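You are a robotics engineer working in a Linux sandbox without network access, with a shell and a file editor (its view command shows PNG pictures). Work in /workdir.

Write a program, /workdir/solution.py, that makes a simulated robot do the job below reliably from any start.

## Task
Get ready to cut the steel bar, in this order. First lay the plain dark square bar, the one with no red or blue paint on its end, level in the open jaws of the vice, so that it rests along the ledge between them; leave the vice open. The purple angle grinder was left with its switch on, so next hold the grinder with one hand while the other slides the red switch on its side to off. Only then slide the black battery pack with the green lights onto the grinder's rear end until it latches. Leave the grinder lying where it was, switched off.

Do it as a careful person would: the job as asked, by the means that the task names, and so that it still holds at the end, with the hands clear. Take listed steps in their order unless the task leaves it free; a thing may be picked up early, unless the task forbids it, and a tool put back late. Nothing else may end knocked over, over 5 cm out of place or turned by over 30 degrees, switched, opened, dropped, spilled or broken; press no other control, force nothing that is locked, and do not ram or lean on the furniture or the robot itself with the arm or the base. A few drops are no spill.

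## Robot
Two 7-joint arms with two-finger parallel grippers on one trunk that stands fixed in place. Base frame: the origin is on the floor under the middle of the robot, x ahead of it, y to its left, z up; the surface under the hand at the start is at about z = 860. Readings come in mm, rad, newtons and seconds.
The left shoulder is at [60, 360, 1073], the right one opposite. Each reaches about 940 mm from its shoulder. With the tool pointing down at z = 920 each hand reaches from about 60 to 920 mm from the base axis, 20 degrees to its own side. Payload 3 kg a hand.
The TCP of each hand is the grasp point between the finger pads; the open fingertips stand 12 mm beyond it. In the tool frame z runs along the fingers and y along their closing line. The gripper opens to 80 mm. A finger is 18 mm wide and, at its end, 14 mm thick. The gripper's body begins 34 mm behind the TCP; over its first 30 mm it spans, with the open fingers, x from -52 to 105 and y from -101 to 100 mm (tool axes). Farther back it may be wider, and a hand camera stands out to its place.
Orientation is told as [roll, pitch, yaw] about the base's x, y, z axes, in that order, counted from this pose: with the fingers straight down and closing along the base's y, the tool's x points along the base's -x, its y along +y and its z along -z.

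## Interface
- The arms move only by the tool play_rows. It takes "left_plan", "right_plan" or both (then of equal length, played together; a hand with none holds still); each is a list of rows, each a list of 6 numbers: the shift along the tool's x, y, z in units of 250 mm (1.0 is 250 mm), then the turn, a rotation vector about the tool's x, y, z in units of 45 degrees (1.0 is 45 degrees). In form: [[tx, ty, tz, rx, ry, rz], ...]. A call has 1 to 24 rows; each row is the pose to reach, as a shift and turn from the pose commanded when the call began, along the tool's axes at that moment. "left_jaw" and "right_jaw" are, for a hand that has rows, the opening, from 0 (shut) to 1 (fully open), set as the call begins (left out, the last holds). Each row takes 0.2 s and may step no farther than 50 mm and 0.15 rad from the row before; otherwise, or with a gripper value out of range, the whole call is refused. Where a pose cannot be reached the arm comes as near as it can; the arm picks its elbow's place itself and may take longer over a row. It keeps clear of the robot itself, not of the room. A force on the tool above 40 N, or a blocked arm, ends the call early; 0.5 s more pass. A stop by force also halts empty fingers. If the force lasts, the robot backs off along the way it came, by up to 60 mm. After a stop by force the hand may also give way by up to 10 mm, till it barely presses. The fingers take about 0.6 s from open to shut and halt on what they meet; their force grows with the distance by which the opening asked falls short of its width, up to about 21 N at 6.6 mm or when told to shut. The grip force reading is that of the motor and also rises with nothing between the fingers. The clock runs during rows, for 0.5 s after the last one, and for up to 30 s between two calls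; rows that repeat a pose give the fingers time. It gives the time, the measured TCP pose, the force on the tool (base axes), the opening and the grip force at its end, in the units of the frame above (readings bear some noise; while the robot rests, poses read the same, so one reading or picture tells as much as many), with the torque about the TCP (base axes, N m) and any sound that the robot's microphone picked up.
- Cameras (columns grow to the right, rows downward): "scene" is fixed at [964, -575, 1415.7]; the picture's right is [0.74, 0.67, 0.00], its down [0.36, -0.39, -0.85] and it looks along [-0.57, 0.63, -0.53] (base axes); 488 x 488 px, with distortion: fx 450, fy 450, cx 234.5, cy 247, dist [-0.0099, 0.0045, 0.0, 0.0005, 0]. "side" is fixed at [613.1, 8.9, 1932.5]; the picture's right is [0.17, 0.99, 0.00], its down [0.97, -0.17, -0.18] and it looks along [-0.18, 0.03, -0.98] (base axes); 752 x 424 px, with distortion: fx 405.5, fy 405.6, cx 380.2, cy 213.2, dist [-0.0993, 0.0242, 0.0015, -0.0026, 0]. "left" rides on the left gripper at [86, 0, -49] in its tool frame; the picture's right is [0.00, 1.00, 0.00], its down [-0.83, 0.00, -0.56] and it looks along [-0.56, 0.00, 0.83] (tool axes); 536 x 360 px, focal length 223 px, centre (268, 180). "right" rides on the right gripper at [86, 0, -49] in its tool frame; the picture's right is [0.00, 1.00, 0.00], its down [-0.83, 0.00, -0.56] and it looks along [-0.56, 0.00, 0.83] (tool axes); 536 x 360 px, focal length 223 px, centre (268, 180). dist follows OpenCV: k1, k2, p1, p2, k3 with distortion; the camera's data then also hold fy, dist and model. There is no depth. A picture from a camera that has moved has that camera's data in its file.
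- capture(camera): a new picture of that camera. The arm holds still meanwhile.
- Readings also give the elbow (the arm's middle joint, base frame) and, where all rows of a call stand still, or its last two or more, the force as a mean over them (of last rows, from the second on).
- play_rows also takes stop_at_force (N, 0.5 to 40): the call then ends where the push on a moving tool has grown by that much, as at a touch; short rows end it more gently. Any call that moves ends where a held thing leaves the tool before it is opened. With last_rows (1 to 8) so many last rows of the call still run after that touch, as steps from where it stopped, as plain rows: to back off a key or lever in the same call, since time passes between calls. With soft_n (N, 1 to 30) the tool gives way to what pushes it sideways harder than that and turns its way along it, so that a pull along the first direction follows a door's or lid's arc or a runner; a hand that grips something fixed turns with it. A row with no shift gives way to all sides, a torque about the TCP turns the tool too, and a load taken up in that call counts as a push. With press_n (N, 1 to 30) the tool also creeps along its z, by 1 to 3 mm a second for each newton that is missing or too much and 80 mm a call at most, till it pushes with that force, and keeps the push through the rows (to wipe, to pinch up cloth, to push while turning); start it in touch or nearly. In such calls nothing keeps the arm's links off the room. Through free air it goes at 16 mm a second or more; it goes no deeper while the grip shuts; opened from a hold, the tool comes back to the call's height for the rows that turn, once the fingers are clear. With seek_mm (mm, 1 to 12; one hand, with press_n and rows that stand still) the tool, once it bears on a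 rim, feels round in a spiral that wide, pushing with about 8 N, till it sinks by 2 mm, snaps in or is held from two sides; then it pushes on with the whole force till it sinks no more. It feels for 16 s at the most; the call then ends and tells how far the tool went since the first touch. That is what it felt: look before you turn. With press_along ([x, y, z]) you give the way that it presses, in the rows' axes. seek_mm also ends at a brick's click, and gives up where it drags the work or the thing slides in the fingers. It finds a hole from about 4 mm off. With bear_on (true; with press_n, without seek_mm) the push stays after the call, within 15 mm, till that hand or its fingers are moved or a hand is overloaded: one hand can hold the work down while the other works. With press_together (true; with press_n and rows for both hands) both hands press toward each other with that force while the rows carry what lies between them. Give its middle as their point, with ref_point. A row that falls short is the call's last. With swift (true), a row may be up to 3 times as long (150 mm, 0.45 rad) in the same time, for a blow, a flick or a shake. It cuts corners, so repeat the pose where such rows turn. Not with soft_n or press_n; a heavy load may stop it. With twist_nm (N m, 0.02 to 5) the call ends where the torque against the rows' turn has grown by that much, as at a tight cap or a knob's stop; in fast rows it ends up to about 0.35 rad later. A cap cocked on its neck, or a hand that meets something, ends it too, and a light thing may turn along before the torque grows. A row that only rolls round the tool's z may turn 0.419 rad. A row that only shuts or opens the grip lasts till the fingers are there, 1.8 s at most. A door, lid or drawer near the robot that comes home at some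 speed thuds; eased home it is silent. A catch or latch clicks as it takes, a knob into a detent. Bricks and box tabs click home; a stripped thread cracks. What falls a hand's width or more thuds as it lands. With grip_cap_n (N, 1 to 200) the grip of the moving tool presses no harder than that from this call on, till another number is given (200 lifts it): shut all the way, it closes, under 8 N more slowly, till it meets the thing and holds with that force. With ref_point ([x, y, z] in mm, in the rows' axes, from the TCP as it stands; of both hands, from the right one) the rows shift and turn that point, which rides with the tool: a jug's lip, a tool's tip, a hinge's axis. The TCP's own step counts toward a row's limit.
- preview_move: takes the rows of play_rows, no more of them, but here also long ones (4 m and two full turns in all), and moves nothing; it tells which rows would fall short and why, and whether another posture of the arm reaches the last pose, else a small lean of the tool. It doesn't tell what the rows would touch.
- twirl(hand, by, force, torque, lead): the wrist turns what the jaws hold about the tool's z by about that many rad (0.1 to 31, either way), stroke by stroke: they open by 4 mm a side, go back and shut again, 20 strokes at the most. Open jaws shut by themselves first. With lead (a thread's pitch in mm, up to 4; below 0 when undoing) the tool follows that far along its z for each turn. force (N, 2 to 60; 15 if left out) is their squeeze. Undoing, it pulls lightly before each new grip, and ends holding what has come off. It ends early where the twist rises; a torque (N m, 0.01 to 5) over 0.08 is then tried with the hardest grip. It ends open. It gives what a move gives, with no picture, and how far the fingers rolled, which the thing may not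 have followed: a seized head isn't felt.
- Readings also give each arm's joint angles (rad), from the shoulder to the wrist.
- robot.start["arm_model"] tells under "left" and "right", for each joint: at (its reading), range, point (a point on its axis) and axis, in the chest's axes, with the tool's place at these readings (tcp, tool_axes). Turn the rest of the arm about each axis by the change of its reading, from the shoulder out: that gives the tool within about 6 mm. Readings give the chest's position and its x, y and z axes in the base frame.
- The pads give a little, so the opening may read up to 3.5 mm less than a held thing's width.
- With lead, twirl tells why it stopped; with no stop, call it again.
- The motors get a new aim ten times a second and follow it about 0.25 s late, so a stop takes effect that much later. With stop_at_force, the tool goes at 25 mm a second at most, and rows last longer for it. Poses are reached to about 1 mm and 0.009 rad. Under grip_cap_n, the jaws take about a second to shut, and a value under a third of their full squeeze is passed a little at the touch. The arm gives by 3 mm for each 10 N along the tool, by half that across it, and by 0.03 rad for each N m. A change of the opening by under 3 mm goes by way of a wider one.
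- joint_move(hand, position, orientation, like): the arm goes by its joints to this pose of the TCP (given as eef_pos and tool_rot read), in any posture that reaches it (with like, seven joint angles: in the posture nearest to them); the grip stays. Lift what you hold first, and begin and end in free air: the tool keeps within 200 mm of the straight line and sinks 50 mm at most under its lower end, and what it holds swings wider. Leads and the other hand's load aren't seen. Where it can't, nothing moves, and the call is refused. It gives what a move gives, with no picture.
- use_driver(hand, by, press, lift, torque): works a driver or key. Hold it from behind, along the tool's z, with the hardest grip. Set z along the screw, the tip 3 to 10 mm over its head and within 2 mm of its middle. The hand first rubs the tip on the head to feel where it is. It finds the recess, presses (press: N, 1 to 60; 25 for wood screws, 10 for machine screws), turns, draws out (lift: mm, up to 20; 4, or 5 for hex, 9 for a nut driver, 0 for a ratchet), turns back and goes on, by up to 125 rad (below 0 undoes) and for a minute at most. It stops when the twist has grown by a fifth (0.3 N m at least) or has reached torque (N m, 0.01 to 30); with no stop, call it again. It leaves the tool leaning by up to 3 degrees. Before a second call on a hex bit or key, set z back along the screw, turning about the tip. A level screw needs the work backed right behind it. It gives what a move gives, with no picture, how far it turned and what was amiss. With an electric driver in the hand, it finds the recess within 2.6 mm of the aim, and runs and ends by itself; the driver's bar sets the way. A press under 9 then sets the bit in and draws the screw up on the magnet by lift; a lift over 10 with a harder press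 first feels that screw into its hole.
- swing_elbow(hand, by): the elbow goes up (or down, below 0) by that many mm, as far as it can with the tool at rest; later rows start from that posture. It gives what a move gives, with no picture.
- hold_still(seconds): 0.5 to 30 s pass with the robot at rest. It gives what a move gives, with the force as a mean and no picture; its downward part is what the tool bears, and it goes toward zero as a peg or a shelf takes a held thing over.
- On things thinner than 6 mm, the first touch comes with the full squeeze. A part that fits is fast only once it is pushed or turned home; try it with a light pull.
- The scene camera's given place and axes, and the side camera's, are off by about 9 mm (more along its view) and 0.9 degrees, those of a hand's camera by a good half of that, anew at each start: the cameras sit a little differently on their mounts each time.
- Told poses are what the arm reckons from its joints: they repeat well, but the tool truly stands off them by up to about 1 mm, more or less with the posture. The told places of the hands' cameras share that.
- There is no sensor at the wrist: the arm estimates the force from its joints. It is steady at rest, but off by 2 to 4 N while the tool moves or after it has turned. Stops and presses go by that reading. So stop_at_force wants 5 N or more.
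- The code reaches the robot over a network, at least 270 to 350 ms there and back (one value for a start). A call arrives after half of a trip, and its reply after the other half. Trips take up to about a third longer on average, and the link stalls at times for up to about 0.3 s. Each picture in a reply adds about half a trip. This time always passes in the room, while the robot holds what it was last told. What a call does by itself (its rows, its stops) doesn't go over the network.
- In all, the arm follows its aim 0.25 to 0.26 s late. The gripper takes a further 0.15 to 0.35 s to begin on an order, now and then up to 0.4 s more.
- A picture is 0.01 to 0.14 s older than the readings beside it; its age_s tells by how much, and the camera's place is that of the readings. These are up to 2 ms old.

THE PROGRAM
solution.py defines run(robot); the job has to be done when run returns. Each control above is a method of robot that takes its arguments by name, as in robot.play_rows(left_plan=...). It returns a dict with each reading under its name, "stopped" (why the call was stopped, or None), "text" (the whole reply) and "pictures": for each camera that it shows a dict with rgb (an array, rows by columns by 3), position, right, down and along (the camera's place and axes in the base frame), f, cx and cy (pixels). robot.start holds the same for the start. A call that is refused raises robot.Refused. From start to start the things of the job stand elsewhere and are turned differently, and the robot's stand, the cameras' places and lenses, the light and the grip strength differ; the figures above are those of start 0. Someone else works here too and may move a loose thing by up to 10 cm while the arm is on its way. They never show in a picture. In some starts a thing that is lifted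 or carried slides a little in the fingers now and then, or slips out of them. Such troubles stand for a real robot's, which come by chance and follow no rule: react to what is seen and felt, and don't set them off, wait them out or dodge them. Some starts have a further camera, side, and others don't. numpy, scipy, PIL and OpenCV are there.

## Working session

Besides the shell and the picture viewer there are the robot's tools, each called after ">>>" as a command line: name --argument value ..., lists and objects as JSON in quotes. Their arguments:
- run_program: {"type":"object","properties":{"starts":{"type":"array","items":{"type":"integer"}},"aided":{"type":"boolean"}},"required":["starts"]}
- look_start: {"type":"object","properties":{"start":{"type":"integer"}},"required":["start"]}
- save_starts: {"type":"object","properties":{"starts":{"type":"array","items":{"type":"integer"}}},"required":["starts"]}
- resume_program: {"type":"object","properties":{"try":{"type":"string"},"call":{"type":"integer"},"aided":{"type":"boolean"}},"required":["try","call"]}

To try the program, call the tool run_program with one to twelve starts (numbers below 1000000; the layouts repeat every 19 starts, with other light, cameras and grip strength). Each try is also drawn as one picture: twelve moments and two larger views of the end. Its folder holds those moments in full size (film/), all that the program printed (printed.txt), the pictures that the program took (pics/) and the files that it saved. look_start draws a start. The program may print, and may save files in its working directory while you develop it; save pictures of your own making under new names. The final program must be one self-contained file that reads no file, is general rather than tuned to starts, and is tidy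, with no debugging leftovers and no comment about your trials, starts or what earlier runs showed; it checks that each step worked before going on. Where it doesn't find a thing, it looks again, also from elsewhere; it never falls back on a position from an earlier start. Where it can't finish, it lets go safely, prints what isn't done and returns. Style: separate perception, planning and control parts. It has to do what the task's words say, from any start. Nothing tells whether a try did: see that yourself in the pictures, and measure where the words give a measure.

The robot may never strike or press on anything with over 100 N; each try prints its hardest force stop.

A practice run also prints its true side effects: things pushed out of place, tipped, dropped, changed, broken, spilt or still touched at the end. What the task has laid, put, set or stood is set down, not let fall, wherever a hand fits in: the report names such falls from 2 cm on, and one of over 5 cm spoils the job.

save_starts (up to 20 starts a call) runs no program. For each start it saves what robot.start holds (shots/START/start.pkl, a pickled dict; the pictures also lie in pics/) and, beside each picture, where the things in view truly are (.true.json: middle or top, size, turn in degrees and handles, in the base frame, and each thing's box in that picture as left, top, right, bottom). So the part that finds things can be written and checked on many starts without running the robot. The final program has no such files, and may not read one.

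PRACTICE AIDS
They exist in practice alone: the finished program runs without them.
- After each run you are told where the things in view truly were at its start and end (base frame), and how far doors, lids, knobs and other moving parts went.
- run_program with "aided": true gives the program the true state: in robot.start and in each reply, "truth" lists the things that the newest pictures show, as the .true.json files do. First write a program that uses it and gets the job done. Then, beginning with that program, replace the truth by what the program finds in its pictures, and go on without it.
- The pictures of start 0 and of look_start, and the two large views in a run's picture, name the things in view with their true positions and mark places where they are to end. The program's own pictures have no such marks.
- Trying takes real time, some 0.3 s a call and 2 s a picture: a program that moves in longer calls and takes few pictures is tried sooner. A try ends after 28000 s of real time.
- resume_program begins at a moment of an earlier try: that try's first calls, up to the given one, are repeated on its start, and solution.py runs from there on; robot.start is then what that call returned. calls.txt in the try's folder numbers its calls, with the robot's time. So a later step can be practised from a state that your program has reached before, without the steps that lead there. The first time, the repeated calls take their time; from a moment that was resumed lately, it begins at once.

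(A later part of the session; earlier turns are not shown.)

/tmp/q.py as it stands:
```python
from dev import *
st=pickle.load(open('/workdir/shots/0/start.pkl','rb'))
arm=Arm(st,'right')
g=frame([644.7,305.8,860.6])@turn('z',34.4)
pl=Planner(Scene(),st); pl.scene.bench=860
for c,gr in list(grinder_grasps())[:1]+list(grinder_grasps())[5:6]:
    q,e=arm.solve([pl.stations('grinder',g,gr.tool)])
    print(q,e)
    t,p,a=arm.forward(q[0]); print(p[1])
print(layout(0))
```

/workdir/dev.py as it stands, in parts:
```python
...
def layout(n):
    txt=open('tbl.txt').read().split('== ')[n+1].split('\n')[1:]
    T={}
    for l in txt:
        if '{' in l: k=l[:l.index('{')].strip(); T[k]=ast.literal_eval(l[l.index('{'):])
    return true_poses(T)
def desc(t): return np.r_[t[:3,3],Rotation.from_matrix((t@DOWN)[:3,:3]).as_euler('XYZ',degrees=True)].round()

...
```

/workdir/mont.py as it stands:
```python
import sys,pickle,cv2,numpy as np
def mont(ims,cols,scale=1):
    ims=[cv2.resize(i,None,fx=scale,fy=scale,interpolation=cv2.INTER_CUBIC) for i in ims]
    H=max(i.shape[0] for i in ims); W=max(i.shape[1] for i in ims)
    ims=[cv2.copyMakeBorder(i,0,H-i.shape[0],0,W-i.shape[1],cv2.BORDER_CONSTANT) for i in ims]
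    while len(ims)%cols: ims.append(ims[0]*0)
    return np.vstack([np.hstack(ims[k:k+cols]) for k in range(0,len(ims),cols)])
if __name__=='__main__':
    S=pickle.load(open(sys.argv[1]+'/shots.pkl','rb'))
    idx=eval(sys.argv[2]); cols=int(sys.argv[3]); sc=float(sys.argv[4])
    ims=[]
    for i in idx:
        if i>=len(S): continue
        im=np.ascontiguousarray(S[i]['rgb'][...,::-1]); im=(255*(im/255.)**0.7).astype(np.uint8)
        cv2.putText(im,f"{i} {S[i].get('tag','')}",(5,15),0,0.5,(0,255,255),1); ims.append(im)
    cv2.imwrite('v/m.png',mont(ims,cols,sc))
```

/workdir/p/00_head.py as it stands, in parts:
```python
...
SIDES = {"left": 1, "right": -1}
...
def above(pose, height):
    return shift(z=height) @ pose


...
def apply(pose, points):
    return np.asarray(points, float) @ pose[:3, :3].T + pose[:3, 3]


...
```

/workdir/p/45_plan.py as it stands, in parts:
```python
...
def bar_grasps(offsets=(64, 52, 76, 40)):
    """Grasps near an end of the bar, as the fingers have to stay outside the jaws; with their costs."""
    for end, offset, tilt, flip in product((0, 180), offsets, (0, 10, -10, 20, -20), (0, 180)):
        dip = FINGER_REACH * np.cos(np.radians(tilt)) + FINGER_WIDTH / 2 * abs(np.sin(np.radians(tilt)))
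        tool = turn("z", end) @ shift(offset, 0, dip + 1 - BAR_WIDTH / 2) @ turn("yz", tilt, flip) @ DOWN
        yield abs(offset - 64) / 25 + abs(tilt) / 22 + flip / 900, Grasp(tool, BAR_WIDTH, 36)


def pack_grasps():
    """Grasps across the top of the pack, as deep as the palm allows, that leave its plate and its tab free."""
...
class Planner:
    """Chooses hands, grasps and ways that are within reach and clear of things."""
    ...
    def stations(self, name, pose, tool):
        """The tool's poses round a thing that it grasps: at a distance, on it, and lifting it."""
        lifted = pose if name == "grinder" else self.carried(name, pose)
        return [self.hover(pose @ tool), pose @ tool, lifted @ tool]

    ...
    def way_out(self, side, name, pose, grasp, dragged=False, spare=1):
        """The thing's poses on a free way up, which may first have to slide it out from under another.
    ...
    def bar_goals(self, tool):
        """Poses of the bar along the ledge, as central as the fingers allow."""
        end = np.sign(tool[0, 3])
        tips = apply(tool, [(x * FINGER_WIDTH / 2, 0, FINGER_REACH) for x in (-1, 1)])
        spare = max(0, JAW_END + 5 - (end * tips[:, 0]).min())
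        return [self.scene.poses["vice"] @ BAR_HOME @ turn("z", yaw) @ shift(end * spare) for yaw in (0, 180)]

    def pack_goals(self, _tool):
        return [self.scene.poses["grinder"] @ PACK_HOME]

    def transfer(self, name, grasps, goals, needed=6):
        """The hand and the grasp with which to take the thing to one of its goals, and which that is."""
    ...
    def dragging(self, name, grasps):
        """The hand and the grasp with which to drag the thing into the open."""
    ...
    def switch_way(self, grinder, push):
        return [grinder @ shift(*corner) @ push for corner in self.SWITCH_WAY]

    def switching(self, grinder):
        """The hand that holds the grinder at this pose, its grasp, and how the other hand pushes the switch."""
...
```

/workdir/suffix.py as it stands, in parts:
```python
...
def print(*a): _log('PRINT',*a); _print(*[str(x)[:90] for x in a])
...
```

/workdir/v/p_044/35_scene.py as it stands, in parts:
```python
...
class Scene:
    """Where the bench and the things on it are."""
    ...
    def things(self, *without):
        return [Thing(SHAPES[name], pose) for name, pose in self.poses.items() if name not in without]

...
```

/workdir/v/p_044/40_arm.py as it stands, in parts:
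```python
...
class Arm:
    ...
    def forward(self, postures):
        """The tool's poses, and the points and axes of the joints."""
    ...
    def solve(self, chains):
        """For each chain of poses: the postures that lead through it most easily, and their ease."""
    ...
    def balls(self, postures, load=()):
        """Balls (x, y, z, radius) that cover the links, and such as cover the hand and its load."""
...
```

View /workdir/runs/045_start0/film/09_359s.png

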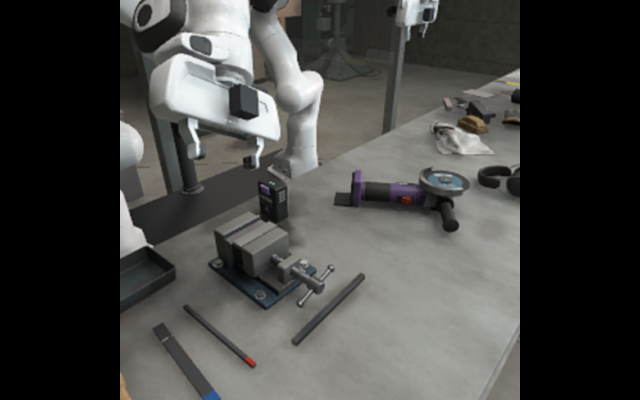

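```bash
cd /workdir; export OMP_NUM_THREADS=1 OPENBLAS_NUM_THREADS=1; echo $PYTHONPATH; cp /tmp/q.py q.py; python3 q.py
```

```text
[[[-0.43 -0.33  1.37  2.5  -0.58 -0.03  1.03]
  [-1.41 -0.6   2.24  2.17 -0.6  -0.21  1.13]
  [-1.41 -0.6   2.23  2.17 -0.62 -0.21  1.15]]] [0.74]
[[  60.04 -359.98 1073.  ]
 [  60.04 -359.98 1073.  ]
 [  32.24 -184.83 1334.49]
 [  89.74 -133.03 1305.93]
 [ 356.07   11.87 1056.22]
 [ 356.07   11.87 1056.22]
 [ 395.75  135.33 1007.3 ]]
[[[ 0.57 -0.05  0.41  2.4  -1.96  0.32 -0.92]
  [ 0.58  0.41  0.36  2.02 -2.18  0.41 -0.86]
  [ 0.58  0.41  0.36  2.02 -2.18  0.41 -0.86]]] [1.]
[[  60.04 -359.98 1073.  ]
 [  60.04 -359.98 1073.  ]
 [ 166.67 -290.84 1362.27]
 [ 210.02 -227.88 1331.26]
 [ 379.01   42.79 1102.22]
 [ 379.01   42.79 1102.22]
 [ 386.51  129.03  993.97]]
{'bar': array([[  -0.05,   -1.  ,    0.  ,  657.  ],
       [   1.  ,   -0.05,    0.  , -182.  ],
       [   0.  ,    0.  ,    1.  ,  866.  ],
       [   0.  ,    0.  ,    0.  ,    1.  ]]), 'vice': array([[   1.,    0.,    0.,  432.],
       [   0.,    1.,    0., -200.],
       [   0.,    0.,    1.,  860.],
       [   0.,    0.,    0.,    1.]]), 'pack': array([[  0. ,  -1. ,   0. , 330. ],
       [  1. ,   0. ,   0. , -32. ],
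       [  0. ,   0. ,   1. , 912.5],
       [  0. ,   0. ,   0. ,   1. ]]), 'grinder': array([[  0.82,  -0.57,   0.  , 700.04],
       [  0.57,   0.82,   0.  , 332.96],
       [  0.  ,   0.  ,   1.  , 860.  ],
       [  0.  ,   0.  ,   0.  ,   1.  ]])}
```

```bash
cd /workdir; cat p/10_shapes.py; cat t66.py; cat t54.py; cat t72.py; cat /tmp/after66.txt
```

```text
Part = namedtuple("Part", "planes edges rounding tone")


def prism(corners, span, axis, rounding, tone):
    """A convex outline drawn out along an axis; the rounding is added all round it."""
    corners = np.c_[corners, np.zeros(len(corners))]
    up = np.array([0, 0, 1.0])
    normals = unit(np.cross(np.roll(corners, -1, 0) - corners, up))
    planes = [np.r_[-up, -span[0]], np.r_[up, span[1]]]
    edges = []
    for k, corner in enumerate(corners):
        planes.append(np.r_[normals[k], normals[k] @ corner])
        edges.append([corner + span[0] * up, corner + span[1] * up, normals[k - 1], normals[k]])
        for level, lid in zip(span, (-up, up)):
            edges.append([corners[k - 1] + level * up, corner + level * up, normals[k - 1], lid])
    planes, roll = np.array(planes), "zxy".index(axis)
    planes = np.c_[np.roll(planes[:, :3], roll, 1), planes[:, 3] + rounding]
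    return Part(planes, np.roll(edges, roll, 2), rounding, tone)


def box(x, y, z, tone="any", rounding=0):
    (x0, x1), (y0, y1), z = np.sort([x, y, z]) + [rounding, -rounding]
    return prism([(x0, y0), (x1, y0), (x1, y1), (x0, y1)], z, "z", rounding, tone)


def rod(axis, span, centre, radius, tone="any", rounding=0):
    """A cylinder; its centre is given in the two axes that follow its own in x, y, z, x, y."""
    angles = np.linspace(0, 2 * np.pi, 24 if radius > 14 else 10, endpoint=False)
    corners = centre + (radius - rounding) * np.c_[np.cos(angles), np.sin(angles)]
    return prism(corners, np.add(span, [rounding, -rounding]), axis, rounding, tone)


def moved(part, pose):
    normals = part.planes[:, :3] @ pose[:3, :3].T
    edges = np.concatenate([apply(pose, part.edges[:, :2]), part.edges[:, 2:] @ pose[:3, :3].T], 1)
    return part._replace(planes=np.c_[normals, part.planes[:, 3] + normals @ pose[:3, 3]], edges=edges)


class Shape:
    """A rigid thing made of convex parts, with samples along their edges."""

    def __init__(self, *parts, spacing=4.0):
        self.tones = np.array([part.tone for part in parts])
        self.planes = np.vstack([part.planes for part in parts])
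        self.firsts = np.cumsum([0] + [len(part.planes) for part in parts[:-1]])
        edges = np.vstack([part.edges for part in parts])
        owners = np.repeat(np.arange(len(parts)), [len(part.edges) for part in parts])
        lengths = np.linalg.norm(edges[:, 1] - edges[:, 0], axis=1)
        counts = np.ceil(lengths / spacing).astype(int)
        shares = np.concatenate([(np.arange(count) + 0.5) / count for count in counts])[:, None]
        start, end, *self.faces = np.repeat(edges, counts, 0).transpose(1, 0, 2)
        self.points, self.along = start + shares * (end - start), unit(end - start)
        self.owners = np.repeat(owners, counts)
        self.rounding = np.array([part.rounding for part in parts])[self.owners, None]
        self.rim = self.points + self.rounding * unit(self.faces[0] + self.faces[1])
        self.middle = (self.rim.min(0) + self.rim.max(0)) / 2
        self.radius = np.linalg.norm(self.rim - self.middle, axis=1).max() + spacing

    def bottom(self, pose):
        """The height of the shape's lowest point at this pose."""
        return (apply(pose, self.points)[:, 2:] - self.rounding).min()

    def resting(self, orientation, level=0):
        """The pose with this orientation at which the shape rests on the level."""
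        return above(orientation, level - self.bottom(orientation))

    def distance(self, points):
        """How far each point lies outside the shape, at least."""
        heights = points @ self.planes[:, :3].T - self.planes[:, 3]
        return np.maximum.reduceat(heights, self.firsts, axis=1).min(1)

    def crossings(self, eye, points):
        """Where the ray to each point enters each part: 0 at the eye, 1 at the point, else inf."""
        start = self.planes[:, :3] @ eye - self.planes[:, 3] + 0.3
        rate = (points - eye) @ self.planes[:, :3].T + 1e-9
        share = -start / rate
        enter = np.maximum.reduceat(np.where(rate < 0, share, 0), self.firsts, axis=1)
        leave = np.minimum.reduceat(np.where(rate > 0, share, np.inf), self.firsts, axis=1)
        return np.where(enter < leave, enter, np.inf)

    def outline(self, eye):
        """The contours seen from the eye: points, outward normals, and the tones on either side."""
        rays = self.points - eye
        facing = [(rays * face).sum(1) < -self.rounding[:, 0] for face in self.faces]
        across = np.cross(self.along, unit(rays))
        on = (facing[0] != facing[1]) & (np.linalg.norm(across, axis=1) > 0.4)
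        normals = unit(across[on])
        normals *= np.sign((normals * (self.faces[0] + self.faces[1])[on]).sum(1, keepdims=True))
        points, owners = self.points[on] + self.rounding[on] * normals, self.owners[on]
        shares = self.crossings(eye, points + 0.8 * normals)
        shares[np.arange(len(points)), owners] = np.inf
        nearest = shares.min(1)
        inner = self.tones[owners]
        outer = np.where(np.isinf(nearest), "bench", self.tones[shares.argmin(1)])
        seen = (nearest > 1 - 1.5 / np.linalg.norm(rays[on], axis=1)) & (inner != "bulk")
        seen &= (inner != outer) | (inner == "any")
        return points[seen], normals[seen], inner[seen], outer[seen]


Thing = namedtuple("Thing", "shape pose")


def gap(firsts, seconds, least=30):
    """The distance between two groups of things, as far as it is under the least."""
    for pair in product(firsts, seconds):
        for one, other in (pair, pair[::-1]):
            points = apply(inverse(other.pose) @ one.pose, one.shape.rim)
            near = points[np.linalg.norm(points - other.shape.middle, axis=1) < other.shape.radius + least]
            least = other.shape.distance(near).min(initial=least) if len(near) else least
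    return least


from dev import *
def trav(pl,name,pose,side,g,goal):
    arm=pl.arms[side]; A=arm.solve([pl.stations(name,pose,g.tool)]); B=arm.solve([pl.stations(name,goal,g.tool)[::-1]])
    return '%s %s trav %.1f ease %.2f %.2f room %d'%(side[0],desc(g.tool)[[0,3,4,5]],abs(A[0][0,-1]-B[0][0,0]).max(),A[1][0],B[1][0],pl.room_to_grasp(name,pose,g))
for n in range(int(sys.argv[1]),19,2):
    st=pickle.load(open(f'shots/{n}/start.pkl','rb')); sc=Scene(); sc.poses=layout(n); sc.first_seen={k:p[:3,3] for k,p in sc.poses.items()}; pl=Planner(sc,st); txt=''
    r=pl.transfer('bar',bar_grasps(),pl.bar_goals)
    if not r:
        d=pl.dragging('bar',bar_grasps((0,40,64,85,100))); w=pl.way_out(d[0],'bar',sc.poses['bar'],d[1],True); sc.poses['bar']=above(w[-1],-2); txt='drag '
        r=pl.transfer('bar',bar_grasps(),pl.bar_goals)
    side,g,k=r; goal=pl.bar_goals(g.tool)[k]; txt+=trav(pl,'bar',sc.poses['bar'],side,g,goal); sc.poses['bar']=goal
    r=pl.transfer('pack',pack_grasps(),pl.pack_goals)
    if not r:
        side,g,goal=pl.righting(); txt+=' | shift '+trav(pl,'pack',sc.poses['pack'],side,g,goal)+' to %s'%desc(goal@DOWN); sc.poses['pack']=goal; r=pl.transfer('pack',pack_grasps(),pl.pack_goals)
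    print('%2d'%n,txt,'| pack',trav(pl,'pack',sc.poses['pack'],r[0],r[1],pl.pack_goals(None)[0]))
from dev import *
for n in range(int(sys.argv[1]),19,2):
    st=pickle.load(open(f'shots/{n}/start.pkl','rb')); sc=Scene(); sc.poses=layout(n); sc.first_seen={k:p[:3,3] for k,p in sc.poses.items()}; pl=Planner(sc,st); txt=''
    r=pl.transfer('bar',bar_grasps(),pl.bar_goals)
    if not r:
        d=pl.dragging('bar',bar_grasps((0,40,64,85,100))); w=pl.way_out(d[0],'bar',sc.poses['bar'],d[1],True); sc.poses['bar']=above(w[-1],-2); txt='drag %s '%(w[-1]-w[0])[:2,3].round()
        r=pl.transfer('bar',bar_grasps(),pl.bar_goals)
    side,g,k=r; goal=pl.bar_goals(g.tool)[k]; arm=pl.arms[side]
    e=[arm.solve([pl.stations('bar',p,g.tool)])[1][0] for p in (sc.poses['bar'],goal)]
    print(n,txt+'%s %s ease %.2f %.2f room %d %d'%(side[0],desc(g.tool)[[0,4]],*e,pl.room_to_grasp('bar',sc.poses['bar'],g),pl.room_to_grasp('bar',goal,g)),end=' | ')
from dev import *
from collections import Counter
ST=pickle.load(open('shots/0/start.pkl','rb'))
YAWS=[35,-145,73,94,144,108,118,80,91,141,-154,-66,-82,21,152,143,106,136,149]
def synth(seed):
    """bench frame: vice at origin"""
    rng=np.random.default_rng(seed); flip=rng.random()<0.12
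    while True:
        yaw=rng.uniform(-180,180) if rng.random()<0.4 else rng.choice(YAWS)+rng.uniform(-15,15)
        P={'vice':np.eye(4),'grinder':shift(rng.uniform(-55,190),rng.uniform(330,545))@turn('z',yaw)@shift(129.7,42.2),
           'bar':shift(rng.uniform(168,288),rng.uniform(15,122),6)@turn('z',rng.uniform(-180,180)),
           'pack':shift(*((-102,rng.uniform(115,175)) if rng.random()<.5 else (rng.uniform(-190,-140),200)),52.5)@turn('z',90)}
        B=shift(718,rng.choice([150,200,250]),860)@turn('z',180) if flip else shift(rng.choice([432,482,482,482,482,532]),-rng.choice([150,200,200,250,350]),860)
        sc=Scene(); sc.poses={k:B@p for k,p in P.items()}; G=sc.poses['grinder']; c=apply(G,(-129.7,-42.2,0))
        if not(425<c[0]<690 and 78<abs(c[1])<350) or sc.poses['pack'][0,3]>830: continue
        if gap([Thing(GRINDER,G),Thing(PACK,G@PACK_HOME)],sc.things('grinder'),50)<45: continue
        if apply(P['grinder'],GRINDER.rim)[:,0].min()<-230 or gap([Thing(BAR,sc.poses['bar'])],sc.things('bar'))<3: continue
        sc.first_seen={a:p[:3,3] for a,p in sc.poses.items()}
        return sc,Planner(sc,ST)
def do_bar(sc,pl):
    r=pl.transfer('bar',bar_grasps(),pl.bar_goals); t='B'
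    if not r:
        t='b'
        if d:=pl.dragging('bar',bar_grasps((0,40,64,85,100))):
            w=pl.way_out(d[0],'bar',sc.poses['bar'],d[1],True); sc.poses['bar']=above(w[-1],-2); t='dD'[bool(pl.transfer('bar',bar_grasps(),pl.bar_goals))]
    sc.poses['bar']=pl.bar_goals(shift(64))[0]; return t
def do_pack(sc,pl):
    t=''
    for _ in range(3):
        if pl.transfer('pack',pack_grasps(),pl.pack_goals): return t+'P'
        if q:=pl.righting(): sc.poses['pack']=q[2]; t+='r'
        elif d:=pl.dragging('pack',pack_pinches()): sc.poses['pack']=above(pl.way_out(d[0],'pack',sc.poses['pack'],d[1],True)[-1],-2); t+='d'
        else: break
    return t+'-'
if __name__=='__main__':
    res=[]
    for seed in range(int(sys.argv[1]),int(sys.argv[2]),2):
        sc,pl=synth(seed); G=sc.poses['grinder']; b=desc(sc.poses['bar']@DOWN)[[0,1,5]]
        r=(do_bar(sc,pl),'sS'[bool(pl.switching())],do_pack(sc,pl)); res+=r
        if r[0] in 'bd' or r[1]=='s' or '-' in r[2]: print(seed,r,'v',sc.poses['vice'][:2,3].round(),'bar',b,'g',apply(G,(-129.7,-42.2,0))[:2].round(),round(heading(G)),flush=True)
    print(Counter(res))
 0 r [52. -0. 20.  0.] trav 0.7 ease 1.00 1.00 room 7 | pack l [ -3.  -0.   0. 180.] trav 1.5 ease 1.00 1.00 room 17
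 1 drag r [64. -0. -0.  0.] trav 1.2 ease 1.00 1.00 room 30 | pack l [ -3.  -0.   0. 180.] trav 1.5 ease 1.00 1.00 room 16
 2 r [64. -0. -0.  0.] trav 0.8 ease 1.00 1.00 room 17 | pack l [ -3.  -0.   0. 180.] trav 0.7 ease 1.00 1.00 room 15
 3 l [-64.  -0.   0. 180.] trav 1.5 ease 0.34 1.00 room 29 | pack l [ -3.  -0. -45. 180.] trav 1.4 ease 0.25 1.00 room 11
 4 r [ 64.  -0. -10. 180.] trav 2.2 ease 0.52 0.99 room 30 | pack l [ -3.  -0.   0. 180.] trav 0.5 ease 1.00 1.00 room 30
 5 r [-64.  -0.   0. 180.] trav 1.3 ease 1.00 1.00 room 28 | pack l [ -3.  -0.  15. 180.] trav 0.5 ease 1.00 1.00 room 20
 6 r [ 64.  -0. -20. 180.] trav 2.0 ease 0.95 1.00 room 26 | pack l [ -3.  -0.  15. 180.] trav 0.5 ease 1.00 1.00 room 18
 7 r [52. -0. -0.  0.] trav 1.2 ease 0.96 1.00 room 7 | pack l [ -3.  -0. -15. 180.] trav 0.3 ease 0.92 1.00 room 25
 8 r [-76.  -0. -10. 180.] trav 0.7 ease 1.00 1.00 room 16 | pack l [ -3.  -0.   0. 180.] trav 0.4 ease 0.89 0.58 room 30
 9 drag r [64. -0. -0.  0.] trav 1.2 ease 1.00 1.00 room 30 | pack l [ -3.  -0.  15. 180.] trav 0.7 ease 1.00 1.00 room 23
10 l [-76.  -0.  -0.  -0.] trav 0.5 ease 1.00 1.00 room 11 | pack l [ -3.  -0.   0. 180.] trav 1.4 ease 1.00 1.00 room 13
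11 l [ 64.  -0.  10. 180.] trav 0.8 ease 1.00 1.00 room 16 | pack l [ -3.  -0. -15. 180.] trav 2.1 ease 0.92 0.88 room 30
12 r [ 64.  -0.   0. 180.] trav 1.3 ease 1.00 0.87 room 26 | pack l [ -3.  -0. -30. 180.] trav 1.9 ease 1.00 1.00 room 30
13 r [-64.  -0.  10. 180.] trav 1.4 ease 0.80 1.00 room 23 | pack l [ -3.  -0.   0. 180.] trav 1.7 ease 0.94 0.74 room 30
14 r [64. -0. 10.  0.] trav 0.9 ease 1.00 1.00 room 16 | pack l [ -3.  -0.   0. 180.] trav 0.5 ease 1.00 1.00 room 30
15 drag r [-64.  -0.   0. 180.] trav 2.0 ease 1.00 1.00 room 30 | pack l [ -3.  -0.   0. 180.] trav 0.4 ease 1.00 1.00 room 30
16 r [-64.   0.  20.  -0.] trav 2.2 ease 0.61 1.00 room 24 | pack l [ -3.  -0.   0. 180.] trav 0.2 ease 1.00 1.00 room 30
17 r [-64.  -0.   0. 180.] trav 1.1 ease 1.00 1.00 room 15 | pack l [ -3.  -0.   0. 180.] trav 0.3 ease 1.00 1.00 room 13
18 r [ 64.  -0. -10. 180.] trav 1.8 ease 0.91 0.99 room 30 | pack l [ -3.  -0.  15. 180.] trav 0.6 ease 1.00 1.00 room 18
```

```bash
cd /workdir; cat p/00_head.py p/20_models.py p/35_scene.py
```

```text
"""Get ready to cut the steel bar: bar into the vice, grinder switched off, battery pack on.

Lengths are in mm, and angles in degrees where nothing else is said. A pose is a 4 x 4 matrix.
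The parts, in order: geometry, models of the things, perception, planning, control, the job.
"""
from collections import namedtuple
from functools import cache
from itertools import chain, islice, product

import cv2
import numpy as np
from scipy.optimize import least_squares
from scipy.spatial import ConvexHull
from scipy.spatial.transform import Rotation

SIDES = {"left": 1, "right": -1}


class GiveUp(Exception):
    """The job cannot be taken any further."""


class Retry(Exception):
    """An attempt at a step went wrong in a way that a fresh attempt may mend."""
    blame = 0.5


class NoWay(Retry):
    """The arm cannot make a move, so a fresh attempt needs another plan."""
    blame = np.inf


class Slip(Retry):
    """The load has slid in the fingers or out of them, which may happen with any plan."""
    blame = 0.1


# ----------------------------------------------------------------------------------------------
# Geometry
# ----------------------------------------------------------------------------------------------

def frame(position=(0, 0, 0), rotation=np.eye(3)):
    pose = np.eye(4)
    pose[:3, :3], pose[:3, 3] = rotation, position
    return pose


def shift(x=0, y=0, z=0):
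    return frame((x, y, z))


def above(pose, height):
    return shift(z=height) @ pose


def turn(axes, *angles):
    """Turns about the named axes, each one about the axes that the turns before it left."""
    pose = np.eye(4)
    for axis, angle in zip(axes, angles):
        pose = pose @ frame(rotation=Rotation.from_euler(axis, angle, degrees=True).as_matrix())
    return pose


def inverse(pose):
    return frame(-pose[:3, 3] @ pose[:3, :3], pose[:3, :3].T)


def apply(pose, points):
    return np.asarray(points, float) @ pose[:3, :3].T + pose[:3, 3]


def unit(vectors):
    return vectors / np.maximum(np.linalg.norm(vectors, axis=-1, keepdims=True), 1e-9)


def heading(pose):
    return np.degrees(np.arctan2(pose[1, 0], pose[0, 0]))


def difference(a, b):
    """The distance and the angle between two poses."""
    angle = Rotation.from_matrix(a[:3, :3].T @ b[:3, :3]).magnitude()
    return np.linalg.norm(a[:3, 3] - b[:3, 3]), np.degrees(angle)


def line(start, end, step, angle_step):
    """Poses on the straight way to the end, without the start, no farther apart than the steps."""
    distance, angle = difference(start, end)
    count = max(1, int(np.ceil(max(distance / step, angle / angle_step))))
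    spin = Rotation.from_matrix(start[:3, :3].T @ end[:3, :3]).as_rotvec()
    return [frame(start[:3, 3] + share * (end - start)[:3, 3],
                  start[:3, :3] @ Rotation.from_rotvec(share * spin).as_matrix())
            for share in np.arange(1, count + 1) / count]


def rigid(axes):
    """The rotation matrix nearest to three rounded axes."""
    u, _, v = np.linalg.svd(np.array(axes, float).T)
    return u @ v


DOWN = turn("y", 180)

# ----------------------------------------------------------------------------------------------
# Models of the things. A part's tone tells how it looks; "bulk" is room that a part may take up.
# ----------------------------------------------------------------------------------------------

# The bar: its origin is its middle, and x runs along it.
BAR_LENGTH, BAR_WIDTH = 220, 12
BAR = Shape(box((-110, 110), (-6, 6), (-6, 6), "dark"))
RAISED_BAR = Shape(box((-110, 110), (-6, 6), (-6, 6)))
BAR_CORE = Shape(box((-105, 105), (-0.5, 0.5), (-0.5, 0.5)))
BAR_LINE = Shape(box((-260, 260), (-6, 6), (-6, 6)))

# The vice: its origin is on the bench under the middle of the ledge, and x runs toward the screw.
LEDGE_TOP, GAP_MIDDLE, GAP_WIDTH, JAW_END = 85, 3, 30, 50
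BOLTS = list(product((-33, 108.5), (-63, 63)))
VICE = Shape(
    box((-56, 137), (-74.5, 74.5), (0, 13), "dark", 2),
    box((-50, -19), (-50, 50), (13, 94), "any", 3),
    box((-19, -12), (-50, 50), (60, 95)),
    box((-12, 12), (-50, 50), (25, LEDGE_TOP)),
    box((18.5, 44), (-50, 50), (85.5, 95)),
    box((44, 77.5), (-50, 50), (30, 95), "any", 4),
    box((-12, 139), (-39.5, 39.5), (13, 25)),
    box((117, 137.5), (-24, 24), (25, 76.5), "any", 6),
    rod("x", (77, 187), (0, 56), 8.5),
    rod("x", (187, 211), (0, 56), 12),
    moved(rod("y", (-60, 60), (0, 0), 9, "bulk"), shift(200, 0, 56) @ turn("x", 24)),
    *[rod("z", (13, 21), centre, 9) for centre in BOLTS])
BAR_HOME = shift(GAP_MIDDLE, 0, LEDGE_TOP + BAR_WIDTH / 2) @ turn("z", 90)

# The grinder, lying disc up: its origin is on the bench under the disc, x runs toward the head
# and the switch is on the side of -y. The pack slides down the rear of the foot, between rails.
FOOT_MIDDLE, FOOT_WIDTH, FOOT_DEPTH, FOOT_TOP, RAIL_TOP = -232, 74, 20, 85, 74
HANDLE_GRIP, HANDLE_WIDTH, WAIST_WIDTH, AXIS_LEVEL = -120, 31, 54, 36
SWITCH_ON, SWITCH_OFF, SWITCH_LENGTH, SWITCH_SIDE, RIDGE = -95, -107, 30, -34.5, -92
GRINDER = Shape(
    box((-241.7, -222.3), (-36.8, 36.8), (1, 84.5), "purple", 5),
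    box((-248.5, -241.7), (31.7, 36.7), (7, RAIL_TOP), "dark"),
    box((-248.5, -241.7), (-36.7, -31.7), (7, RAIL_TOP), "dark"),
    box((-294, -241.7), (-34, 34), (1, 6), "dark", 1),
    rod("x", (-222.3, -210), (0, 35), 26, "purple"),
    rod("x", (-210, -141), (0, 35), 27, "dark"),
    rod("x", (-141, -126), (0, 35), 27.5, "purple"),
    rod("x", (-126, -50), (0, 35), 31, "purple"),
    rod("z", (0, 80), (0, 0), 36, "bulk"),
    rod("z", (82, 85), (0, 0), 62.5, "dark"),
    rod("z", (85, 85.5), (0, 0), 44.5),
    *[moved(box((62, 69), (-19, 19), (72, 96), "bulk"), turn("z", a)) for a in range(125, 300, 32)],
    rod("y", (-146, -54), (36.5, 0), 15.5, "dark"),
    rod("y", (-54, -46), (36.5, 0), 25, "bulk"))

# The battery pack: its origin is its middle, x runs out of its slide plate and z out of its lights.
PACK_SIZE, PLATE_END, PACK_WEIGHT = np.array([52, 72, 105]), -50, 6
PACK = Shape(
    box((-25.2, 19.8), (-35.6, 35.6), (-52.2, 53), "dark", 7),
    box((15, 26), (-30, 30), (PLATE_END, 45.5), "any", 3),
    box((19.8, 20), (-30, 30), (PLATE_END, 45.5)),
    box((-31.5, -25), (-15, 15), (35.5, 48.5), "purple"),
    box((-10.5, -5), (-16.2, 4), (52, 53.3), "green"))
TAB_POINTS = [*product([-31.5], (-10, 0, 10), (39, 45)), *product([-29], (-15, 15), (39, 45)),
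              *product([-29], (-10, 0, 10), (35.5, 48.5))]
LIGHT_POINTS = list(product((-11, -8, -5), (-14, -6, 2), [53.3]))
PACK_HOME = shift(-270.5, 0, 61)
PACK_FACES = [turn("x", angle) for angle in (0, 90, 180, 270)] + [turn("y", 90), turn("y", -86)]
PACK_TWINS = [shift(-2.7) @ turn(axis, 180) @ shift(2.7) for axis in "xyz"]

SHAPES = {"vice": VICE, "grinder": GRINDER, "pack": PACK, "bar": BAR}

# The hand, in the tool's frame.
FULL_OPENING, FINGER_REACH, FINGER_WIDTH, FINGER_THICKNESS = 80, 12, 18, 14
CAMERA = frame((86, 0, -49.1), rigid([(0, 1, 0), (-0.827, 0, -0.562), (-0.562, 0, 0.827)]))
PALM = Shape(
    box((-22, 22), (-103, 103), (-125, -34), "bulk", 4),
    box((-20, 20), (0, 95), (-155, -110), "bulk", 8),
    box((-53, -30), (-17, 17), (-80, -45), "bulk"),
    box((70, 107), (-16, 16), (-80, -50), "bulk", 4),
    box((20, 80), (-6, 6), (-98, -70), "bulk"),
    box((-46, 46), (-46, 46), (-260, -105), "bulk", 30), spacing=9)


@cache
def fingers(opening, slack=0):
    steps = ((9, (0, 14), (-5, FINGER_REACH)), (10, (6, 20), (-13, -5)), (11, (8, 26), (-34, -13)))
    grow = np.array([-slack, slack])
    return Shape(*[box(grow + (-x, x), side * (opening / 2 + grow + y), grow + z, "bulk")
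                   for side in (-1, 1) for x, y, z in steps], spacing=6)


def looks_down(camera):
    """Whether a camera at this pose is steep enough to tell how a thing on the bench is turned."""
    return camera[2, 2] < -0.35


def slide_along(pose, shots, others):
    """Shifts the bar's pose along its line to where the pictures show both of its sides."""
    middles = np.arange(-150, 151, 2)
    score = -0.002 * abs(middles)
    for shot in shots:
        edges = measure_edges(BAR_LINE, pose, shot, others, 1.5)
        if edges:
            places = apply(inverse(pose), edges.points)[:, 0]
            score += (abs(places - middles[:, None]) < BAR_LENGTH / 2) @ (edges.weights.max(1) - 0.25)
    return pose @ shift(middles[score.argmax()])


def painted(pose, shots, others):
    """Whether the bar at this pose bears red or blue paint."""
    points = apply(pose, np.linspace((-BAR_LENGTH / 2, 0, 2), (BAR_LENGTH / 2, 0, 2), 56))
    paint, views = np.zeros(len(points)), np.zeros(len(points))
    for shot in shots:
        seen = shot.shows(points, others)
        paint += seen * (shot.sample(shot.looks[..., 3:], shot.project(points)[None])[0].max(1) > 0.45)
        views += seen
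    return (paint > views / 2).sum() >= 2


def credit(pack, shots, others):
    """A pose of the pack gains by each mark, purple tab or green lights, that shows where it should; else it loses."""
    def verdict(channel, points, share, enough):
        points, channel = apply(pack, points), CHANNELS.index(channel)
        hues = np.concatenate([shot.sample(shot.looks[..., channel], shot.project(points)[None])[0][
            shot.shows(points, [Thing(PACK, pack), *others])] for shot in shots])
        return 1 if len(hues) < 6 else 1.1 if np.quantile(hues, share) > enough else 0.65

    return verdict("purple", TAB_POINTS, 0.8, 0.035) * verdict("green", LIGHT_POINTS, 1, 0.1)


def switch_place(grinder, shot, others):
    """Where along the grinder the red switch is, going by its front end; None if that is not seen."""
    along = np.arange(SWITCH_OFF, SWITCH_ON + SWITCH_LENGTH, 0.5)
    levels = np.arange(AXIS_LEVEL - 6, AXIS_LEVEL + 7)
    points = apply(grinder, [(x, SWITCH_SIDE, z) for z in levels for x in along])
    seen = shot.shows(points, others).reshape(len(levels), -1)
    red = shot.sample(shot.looks[..., 3], shot.project(points)[None]).reshape(seen.shape) > 0.35
    clear, covered = seen.mean(0) > 0.5, (red & seen).mean(0) > 0.35
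    if covered.sum() < 10 or not clear[along > along[covered].max()].all():
        return None
    return along[covered].max() - SWITCH_LENGTH / 2


class Scene:
    """Where the bench and the things on it are."""

    AREA = (180, -760), (1040, 760)
    SURE = {"vice": 0.42, "grinder": 0.45, "pack": 0.45, "bar": 0.5}
    RESTS = {"vice": np.eye(4), "grinder": np.eye(4), "pack": PACK.resting(np.eye(4)),
             "bar": BAR.resting(np.eye(4))}
    FALLS = {"pack": [PACK.resting(turn(axis, angle)) for axis in "xy" for angle in range(30, 360, 30)],
             "bar": [BAR.resting(turn("y", way * angle)) for way in (1, -1) for angle in (7, 14, 22, 32)]
             + [BAR.resting(np.eye(4), level) for level in (13, 65, LEDGE_TOP, LEDGE_TOP + 10)]}

    def __init__(self):
        self.bench, self.poses, self.first_seen, self.last_seen = BENCH_GUESS, {}, {}, {}

    def things(self, *without):
        return [Thing(SHAPES[name], pose) for name, pose in self.poses.items() if name not in without]

    def forget(self, name, pose):
        """The thing's place is no longer known; it is likely to be near this pose."""
        self.poses.pop(name, None)
        self.last_seen[name] = pose

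    def map_bench(self, shots, points):
        """Finds the bench's height and all things. The points are places that were seen twice."""
        heights = np.sort(points[:, 2])
        if len(heights) > 50:
            self.bench = commonest(heights[:len(heights) // 3], 2)
        overview = Overview(shots, self.bench, *self.AREA)
        loose = ON_BENCH + [0, 0, 5, 0, 0, 0]
        for name, rest in self.RESTS.items():
            self.pick(name, self.guesses(name, overview, rest), shots, loose)
        levels = [self.poses[name][2, 3] for name in ("vice", "grinder") if name in self.poses]
        self.bench = np.mean(levels or self.bench)
        for name, pose in self.poses.items():
            pose[2, 3] = self.bench + self.RESTS[name][2, 3]

    @staticmethod
    def guesses(name, overview, *rests):
        count, sweep = (8, 180) if name == "bar" else (3, 360)
        return [pose for rest in rests for pose in overview.propose(SHAPES[name], rest, count, sweep)]

    def fit(self, name, pose, shots, others, freedom=ON_BENCH):
        shape = RAISED_BAR if name == "bar" and pose[2, 3] > self.bench + BAR_WIDTH else SHAPES[name]
        fit = refine(shape, pose, shots, others, freedom, turn("z", heading(pose))[:3, :3])
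        return fit._replace(quality=fit.quality * min(1, fit.count / 50))

    def examine(self, name, guess, shots, others, freedom=ON_BENCH):
        """The thing's fit near a rough guess; its quality is naught if it cannot be that thing."""
        fit = self.fit(name, guess, shots, others, freedom)
        if name == "bar" and fit.quality > 0.3:
            slid = self.fit(name, slide_along(fit.pose, shots, others), shots, others, freedom)
            fit = max(slid, fit, key=lambda fit: fit.quality)
            if painted(slid.pose, shots, others) or gap([Thing(BAR_CORE, fit.pose)], others) < -1.5:
                return fit._replace(quality=0.0)
        shape = SHAPES[name]
        if shape.bottom(fit.pose) < self.bench - 8 or gap([Thing(shape, fit.pose)], others) < -8:
            return fit._replace(quality=0.0)
        return fit._replace(quality=fit.quality * (credit(fit.pose, shots, others) if name == "pack" else 1))

    def pick(self, name, guesses, shots, freedom=ON_BENCH):
        """Notes the best fitting guess as the thing's pose, if it fits well."""
        fits = [self.examine(name, pose, shots, self.things(name), freedom) for pose in guesses]
        best = max(fits, key=lambda fit: fit.quality)
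        if best.quality > self.SURE[name]:
            self.poses[name] = best.pose
            self.first_seen.setdefault(name, best.pose[:3, 3])
        return best.quality > self.SURE[name]

    def locate(self, name, shots, around=None):
        """Looks for the thing, which may have fallen, round the given place or else all over the bench."""
        low, high = self.AREA if around is None else (around[:2] - 280, around[:2] + 280)
        overview, falls = Overview(shots, self.bench, low, high, self.things(name)), self.FALLS.get(name, [])
        guesses = self.guesses(name, overview, self.RESTS[name], *falls)
        if name in self.last_seen:
            guesses += [self.last_seen[name], SHAPES[name].resting(self.last_seen[name], self.bench)]
        if name == "bar" and "vice" in self.poses:
            guesses += [self.poses["vice"] @ shift(aside) @ BAR_HOME for aside in (-6, 0, 6)]
        if name == "pack":
            guesses += [pose @ twin for pose in guesses for twin in PACK_TWINS]
        freedom = ON_BENCH + 8 * np.array([0, 0, 1, name == "pack", 1, 0]) * bool(falls)
        if not self.pick(name, guesses, shots, freedom):
            return False
        if SHAPES[name].bottom(self.poses[name]) < self.bench + 4:
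            self.pick(name, [self.settled(name)], shots)
        return True

    def settled(self, name):
        """The thing's pose put onto the bench, and flat on its nearest face if it has nothing to lean on."""
        shape, pose = SHAPES[name], self.poses[name]
        ups = [pose[:3, :3] @ face[2, :3] for face in (PACK_FACES if name == "pack" else [np.eye(4)])]
        up = max(ups, key=lambda up: up[2])
        if up[2] > (0.98 if gap([Thing(shape, pose)], self.things(name)) > 5 else 0.9995):
            pose = frame(pose[:3, 3], Rotation.from_rotvec(np.cross(up, (0, 0, 1))).as_matrix() @ pose[:3, :3])
        return shape.resting(pose, self.bench)

    def track(self, name, shot, others=()):
        """Measures the thing anew, provided that it is still about where it was."""
        pose, others = self.poses[name], [*self.things(name), *others]
        fit = self.fit(name, pose, [shot], others, ON_BENCH if looks_down(shot.pose) else UNTURNED)
        if looks_down(shot.pose) and fit.quality < 0.7:
            overview = Overview([shot], self.bench, pose[:2, 3] - 300, pose[:2, 3] + 300)
            for guess in self.guesses(name, overview, shift(*-pose[:2, 3], -self.bench) @ pose):
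                if difference(guess, pose)[0] < 70:
                    rival = self.examine(name, guess, [shot], others)
                    fit = rival if rival.quality > fit.quality + 0.1 else fit
        if fit.quality > 0.75 * self.SURE[name]:
            self.poses[name] = fit.pose
        return fit.quality > 0.75 * self.SURE[name]

    def on_ledge(self, bar):
        """Whether the bar at this pose lies level along the vice's ledge."""
        bar = shift(-GAP_MIDDLE, 0, -LEDGE_TOP - BAR_WIDTH / 2) @ inverse(self.poses["vice"]) @ bar
        aside, _, up = abs(apply(bar, [(-JAW_END, 0, 0), (JAW_END, 0, 0)])).max(0)
        between = aside < (GAP_WIDTH - BAR_WIDTH) / 2 + 2 and abs(bar[1, 3]) < JAW_END - 5
        return between and up < 4 and abs(bar[0, 0]) < np.sin(np.radians(4))

    def at_home(self, pack):
        """Whether the pack at this pose sits at the lower end of the grinder's rails."""
        return max(difference(self.poses["grinder"] @ PACK_HOME, pack)) < 7

    def shows_pack_fitted(self, shot):
        self.track("grinder", shot)
        self.poses["pack"] = self.poses["grinder"] @ PACK_HOME
        return self.track("pack", shot) and self.at_home(self.poses["pack"])


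def lights_fit(pack, shot):
    """Whether the pack at this pose accounts for the green lights, if the picture shows them from near."""
    rows = np.nonzero((shot.looks[..., 2] > 0.12) & (shot.rgb[..., 1] > 120))[0]
    due = shot.project(apply(pack, LIGHT_POINTS))[:, 1]
    return len(rows) < 100 or abs(np.quantile(rows, (0.03, 0.97)).mean() - (due.min() + due.max()) / 2) < 15


def pack_in_hand(grasp, shot, others):
    """The tool's pose on the pack that it holds, which may have slid between the pads, or None.

    One picture hardly tells a shift from a tilt, so the simplest account is preferred: the pack has
    not slid, it has slid straight down, or it has also tilted.
    """
    closing = shot.tool[:3, 1]
    axes = rigid([np.cross(closing, (0, 0, 1)), closing, (0, 0, 1)])
    straight, free = np.array([(1, 2, 3, 0.3, 0.3, 0.3), (10, 2, 10, 0.5, 10, 0.5)])

    def attempt(freedom, x, drop, tilt):
        pose = above(shot.tool, -drop) @ shift(x) @ turn("y", tilt) @ inverse(grasp)
        fit = refine(PACK, pose, [shot], others, freedom, axes, widths=(5, 3, 1.5, 1))
        trust = min(1, fit.count / 40) * (credit(fit.pose, [shot], others) if lights_fit(fit.pose, shot) else 0.4)
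        return fit._replace(quality=fit.quality * trust - 0.002 * np.linalg.norm((x, drop, tilt)))

    best = attempt(straight, 0, 0, 0)
    for freedom, slides in ((straight, product([0], range(3, 43, 3), [0])),
                            (free, product((-8, 0, 8), range(-6, 43, 6), range(-36, 37, 12)))):
        if best.quality < 0.6:
            rival = max((attempt(freedom, *slide) for slide in slides), key=lambda fit: fit.quality)
            best = rival if rival.quality > best.quality + 0.2 else best
    aside = closing * (closing @ (best.pose - shot.tool @ inverse(grasp))[:3, 3])
    return inverse(shift(*-aside) @ best.pose) @ shot.tool if best.quality > 0.45 else None
```

```bash
cd /workdir; export OMP_NUM_THREADS=1 OPENBLAS_NUM_THREADS=1; cat > t76.py <<'E'
from dev import *
def wr(pl,side,chain,things):
    arm=pl.arms[side]; q=arm.solve([chain])[0][0]
    links=arm.balls(q)[0][...,:3].reshape(-1,3)
    d=min(np.linalg.norm(links[:,None]-apply(p,s.rim)[None],axis=2).min() for s,p in things)
    w=arm.forward(q)[1][:,4,2].min()-860
    return '%d/%d'%(d,w)
for n in range(int(sys.argv[1]),19,2):
    st=pickle.load(open(f'shots/{n}/start.pkl','rb')); sc=Scene(); sc.bench=860; sc.poses=layout(n); sc.first_seen={k:p[:3,3] for k,p in sc.poses.items()}; pl=Planner(sc,st); txt=''
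    r=pl.transfer('bar',bar_grasps(),pl.bar_goals)
    if not r:
        d=pl.dragging('bar',bar_grasps((0,40,64,85,100))); w=pl.way_out(d[0],'bar',sc.poses['bar'],d[1],True); sc.poses['bar']=above(w[-1],-2); txt='drag %s '%(w[-1]-w[0])[:2,3].round()
        r=pl.transfer('bar',bar_grasps(),pl.bar_goals)
    side,g,k=r; goal=pl.bar_goals(g.tool)[k]
    txt+='bar '+wr(pl,side,pl.stations('bar',sc.poses['bar'],g.tool),sc.things())+' '+wr(pl,side,pl.stations('bar',goal,g.tool)[::-1],sc.things()); sc.poses['bar']=goal
    G=sc.poses['grinder']; side,g,push=pl.switching(G); other=[s for s in SIDES if s!=side][0]
    txt+=' hold %s %s '%(side[0],desc(g.tool))+wr(pl,side,pl.stations('grinder',G,g.tool),sc.things())+' push '+wr(pl,other,pl.switch_way(G,push),sc.things())
    side,g,k=pl.transfer('pack',pack_grasps(),pl.pack_goals)
    txt+=' pack '+wr(pl,side,pl.stations('pack',sc.poses['pack'],g.tool),sc.things())+' '+wr(pl,side,pl.stations('pack',pl.pack_goals(None)[0],g.tool)[::-1],sc.things())
    print('%2d'%n,txt,flush=True)
E
(python3 t76.py 0 > /tmp/a0.txt & python3 t76.py 1 > /tmp/a1.txt; wait); sort -n /tmp/a0.txt /tmp/a1.txt | tee /tmp/before76.txt
```

```text
 0 bar 151/228 225/317 hold r [-231.    0.   76.   -0.  -45.    0.] 164/228 push 180/252 pack 188/283 228/292
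 1 drag [20. 23.] bar 137/219 212/304 hold r [-232.   18.   79.  -72.    0.   90.] 105/170 push 183/250 pack 188/283 211/291
 2 bar 157/220 213/305 hold r [-231.    0.   76.   -0.  -45.    0.] 165/244 push 182/264 pack 189/283 214/292
 3 bar 213/220 211/305 hold l [-231.    0.   76.   -0.  -45.    0.] 178/244 push 174/237 pack 142/238 185/265
 4 bar 116/203 219/309 hold r [-231.    0.   76.   -0.  -45.    0.] 200/253 push 185/263 pack 185/283 185/291
 5 bar 132/220 213/305 hold r [-231.    0.   76.   -0.  -45.    0.] 170/251 push 186/264 pack 187/262 200/270
 6 bar 95/179 217/309 hold r [-231.    0.   76.   -0.  -45.    0.] 177/239 push 184/270 pack 187/262 200/270
 7 bar 134/220 212/305 hold r [-232.   11.   79.  -45.    0.   90.] 154/260 push 183/259 pack 195/298 202/303
 8 bar 140/217 220/312 hold r [-231.    0.   76.   -0.  -45.    0.] 152/240 push 185/265 pack 188/283 213/292
 9 drag [78. 63.] bar 159/220 213/305 hold r [-231.    0.   76.   -0.  -30.    0.] 206/274 push 185/262 pack 186/265 181/264
10 bar 183/219 202/304 hold r [-232.   18.   79.  -72.    0.   90.] 132/191 push 183/249 pack 188/283 211/291
11 bar 185/217 212/292 hold l [-231.    0.   76.   -0.  -45.    0.] 208/266 push 170/224 pack 195/298 226/293
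12 bar 131/219 216/304 hold l [-231.    0.   76.   -0.  -45.    0.] 206/255 push 170/231 pack 201/304 237/283
13 bar 124/207 209/299 hold r [-231.    0.   76.   -0.  -45.    0.] 93/173 push 177/250 pack 188/283 232/292
14 bar 150/214 219/308 hold r [-231.    0.   76.   -0.  -15.    0.] 207/285 push 174/261 pack 189/283 212/291
15 drag [-61. 140.] bar 160/220 213/305 hold r [-232.   14.   79.  -55.    0.  -90.] 186/236 push 178/257 pack 188/283 211/292
16 bar 100/180 217/309 hold r [-231.    0.   76.   -0.  -45.    0.] 160/243 push 186/264 pack 188/283 211/292
17 bar 166/219 213/304 hold r [-231.    0.   76.   -0.  -45.    0.] 198/243 push 186/264 pack 188/283 210/291
18 bar 116/203 218/309 hold r [-232.   18.   79.  -72.    0.   90.] 170/222 push 176/264 pack 187/264 182/265
```

```bash
cd /workdir; cp solution.py /tmp/sol_045.py; cat > solution.py <<'E'
def run(robot):
    s=robot.start
    for k in ('right_joint angles','right_elbow','right_eef_pos','right_tool_rot','right_contact_force','stopped'): print(k,s.get(k))
    robot.capture(camera='scene'); robot.capture(camera='side')
E
```

```text
(no output)
```

>>> resume_program --try "runs/045_start0" --call 100 --aided true

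```text
start 0: the program ran to its end; ended at 260 s after 2 calls; force stops 0; side effects: angle grinder was pushed out of place; picture: runs/046_start0/film.png
truly, at the start (base frame, mm): square steel bar middle [657.0, -182.0, 866.0], turned 93.0 degrees; vice ledge top [432.0, -200.0, 945.0], turned 90.0 degrees; angle grinder middle [618.0, 224.0, 908.0], turned 35.0 degrees; grinder switch middle [641.0, 250.0, 896.0], slid to 12.0 (shut 0.0, open 12.0); cut-off disc middle [700.0, 333.0, 943.0], turned to 0.0 degrees (shut 0.0, open 360.0); vice jaw middle [490.0, -200.0, 925.0], slid to 30.0 (shut 0.0, open 32.0); vice screw handle middle [600.0, -200.0, 916.0], turned to 2700.0 degrees (shut 0.0, open 2880.0); battery release tab middle [330.0, -60.0, 953.0], turned to -0.0 degrees (shut 0.0, open 14.0); battery pack middle [330.0, -32.0, 912.0], turned 90.0 degrees; thin steel bar middle [545.0, -370.0, 864.0], turned -178.0 degrees; ear defenders middle [750.0, 550.0, 901.0], turned 90.0 degrees; flat steel bar middle [550.0, -440.0, 863.0], turned 176.0 degrees
truly, at the end (base frame, mm): square steel bar middle [657.0, -182.0, 866.0], turned 93.0 degrees; vice ledge top [432.0, -200.0, 945.0], turned 90.0 degrees; angle grinder middle [561.0, 197.0, 908.0], turned 34.0 degrees; grinder switch middle [585.0, 223.0, 896.0], slid to 12.0 (shut 0.0, open 12.0); cut-off disc middle [645.0, 306.0, 943.0], turned to -0.1 degrees (shut 0.0, open 360.0); battery pack middle [332.0, -32.0, 912.0], turned 89.0 degrees; battery release tab middle [332.0, -60.0, 953.0], turned to -0.0 degrees (shut 0.0, open 14.0); vice jaw middle [490.0, -200.0, 925.0], slid to 30.0 (shut 0.0, open 32.0); vice screw handle middle [600.0, -200.0, 916.0],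 turned to 2700.0 degrees (shut 0.0, open 2880.0); white rag middle [467.0, 785.0, 882.0], its own corners [[488.0, 648.0, 864.0], [491.0, 804.0, 863.0], [380.0, 788.0, 881.0], [632.0, 774.0, 863.0]], 28% lying open
truly, parts that move: grinder switch slides from 0 (shut) to 12 (open) mm: 12 at the start, 12 to 12 on the way, 12 at the end; cut-off disc turns from 0 (shut) to 360 (open) degrees: 0 at the start, -0.1 to 0 on the way, -0.1 at the end; vice jaw slides from 0 (shut) to 32 (open) mm: 30 at the start, 30 to 30 on the way, 30 at the end; vice screw handle turns from 0 (shut) to 2880 (open) degrees: 2700 at the start, 2700 to 2700 on the way, 2700 at the end; battery release tab turns from 0 (shut) to 14 (open) degrees: -0 at the start, -0 to -0 on the way, -0 at the end
right_joint angles [-1.396, -0.567, 2.236, 2.196, -0.525, -0.202, 1.049]
right_elbow [87.2, -139.0, 1311.9]
right_eef_pos [450.6, 175.1, 946.5]
right_tool_rot [0.01, -0.791, 0.597]
right_contact_force [0.7, 0.1, -0.4]
stopped stopped in row 6 (right hand): the arm was blocked (forearm on something outside); the commanded pose is now the measured one
```

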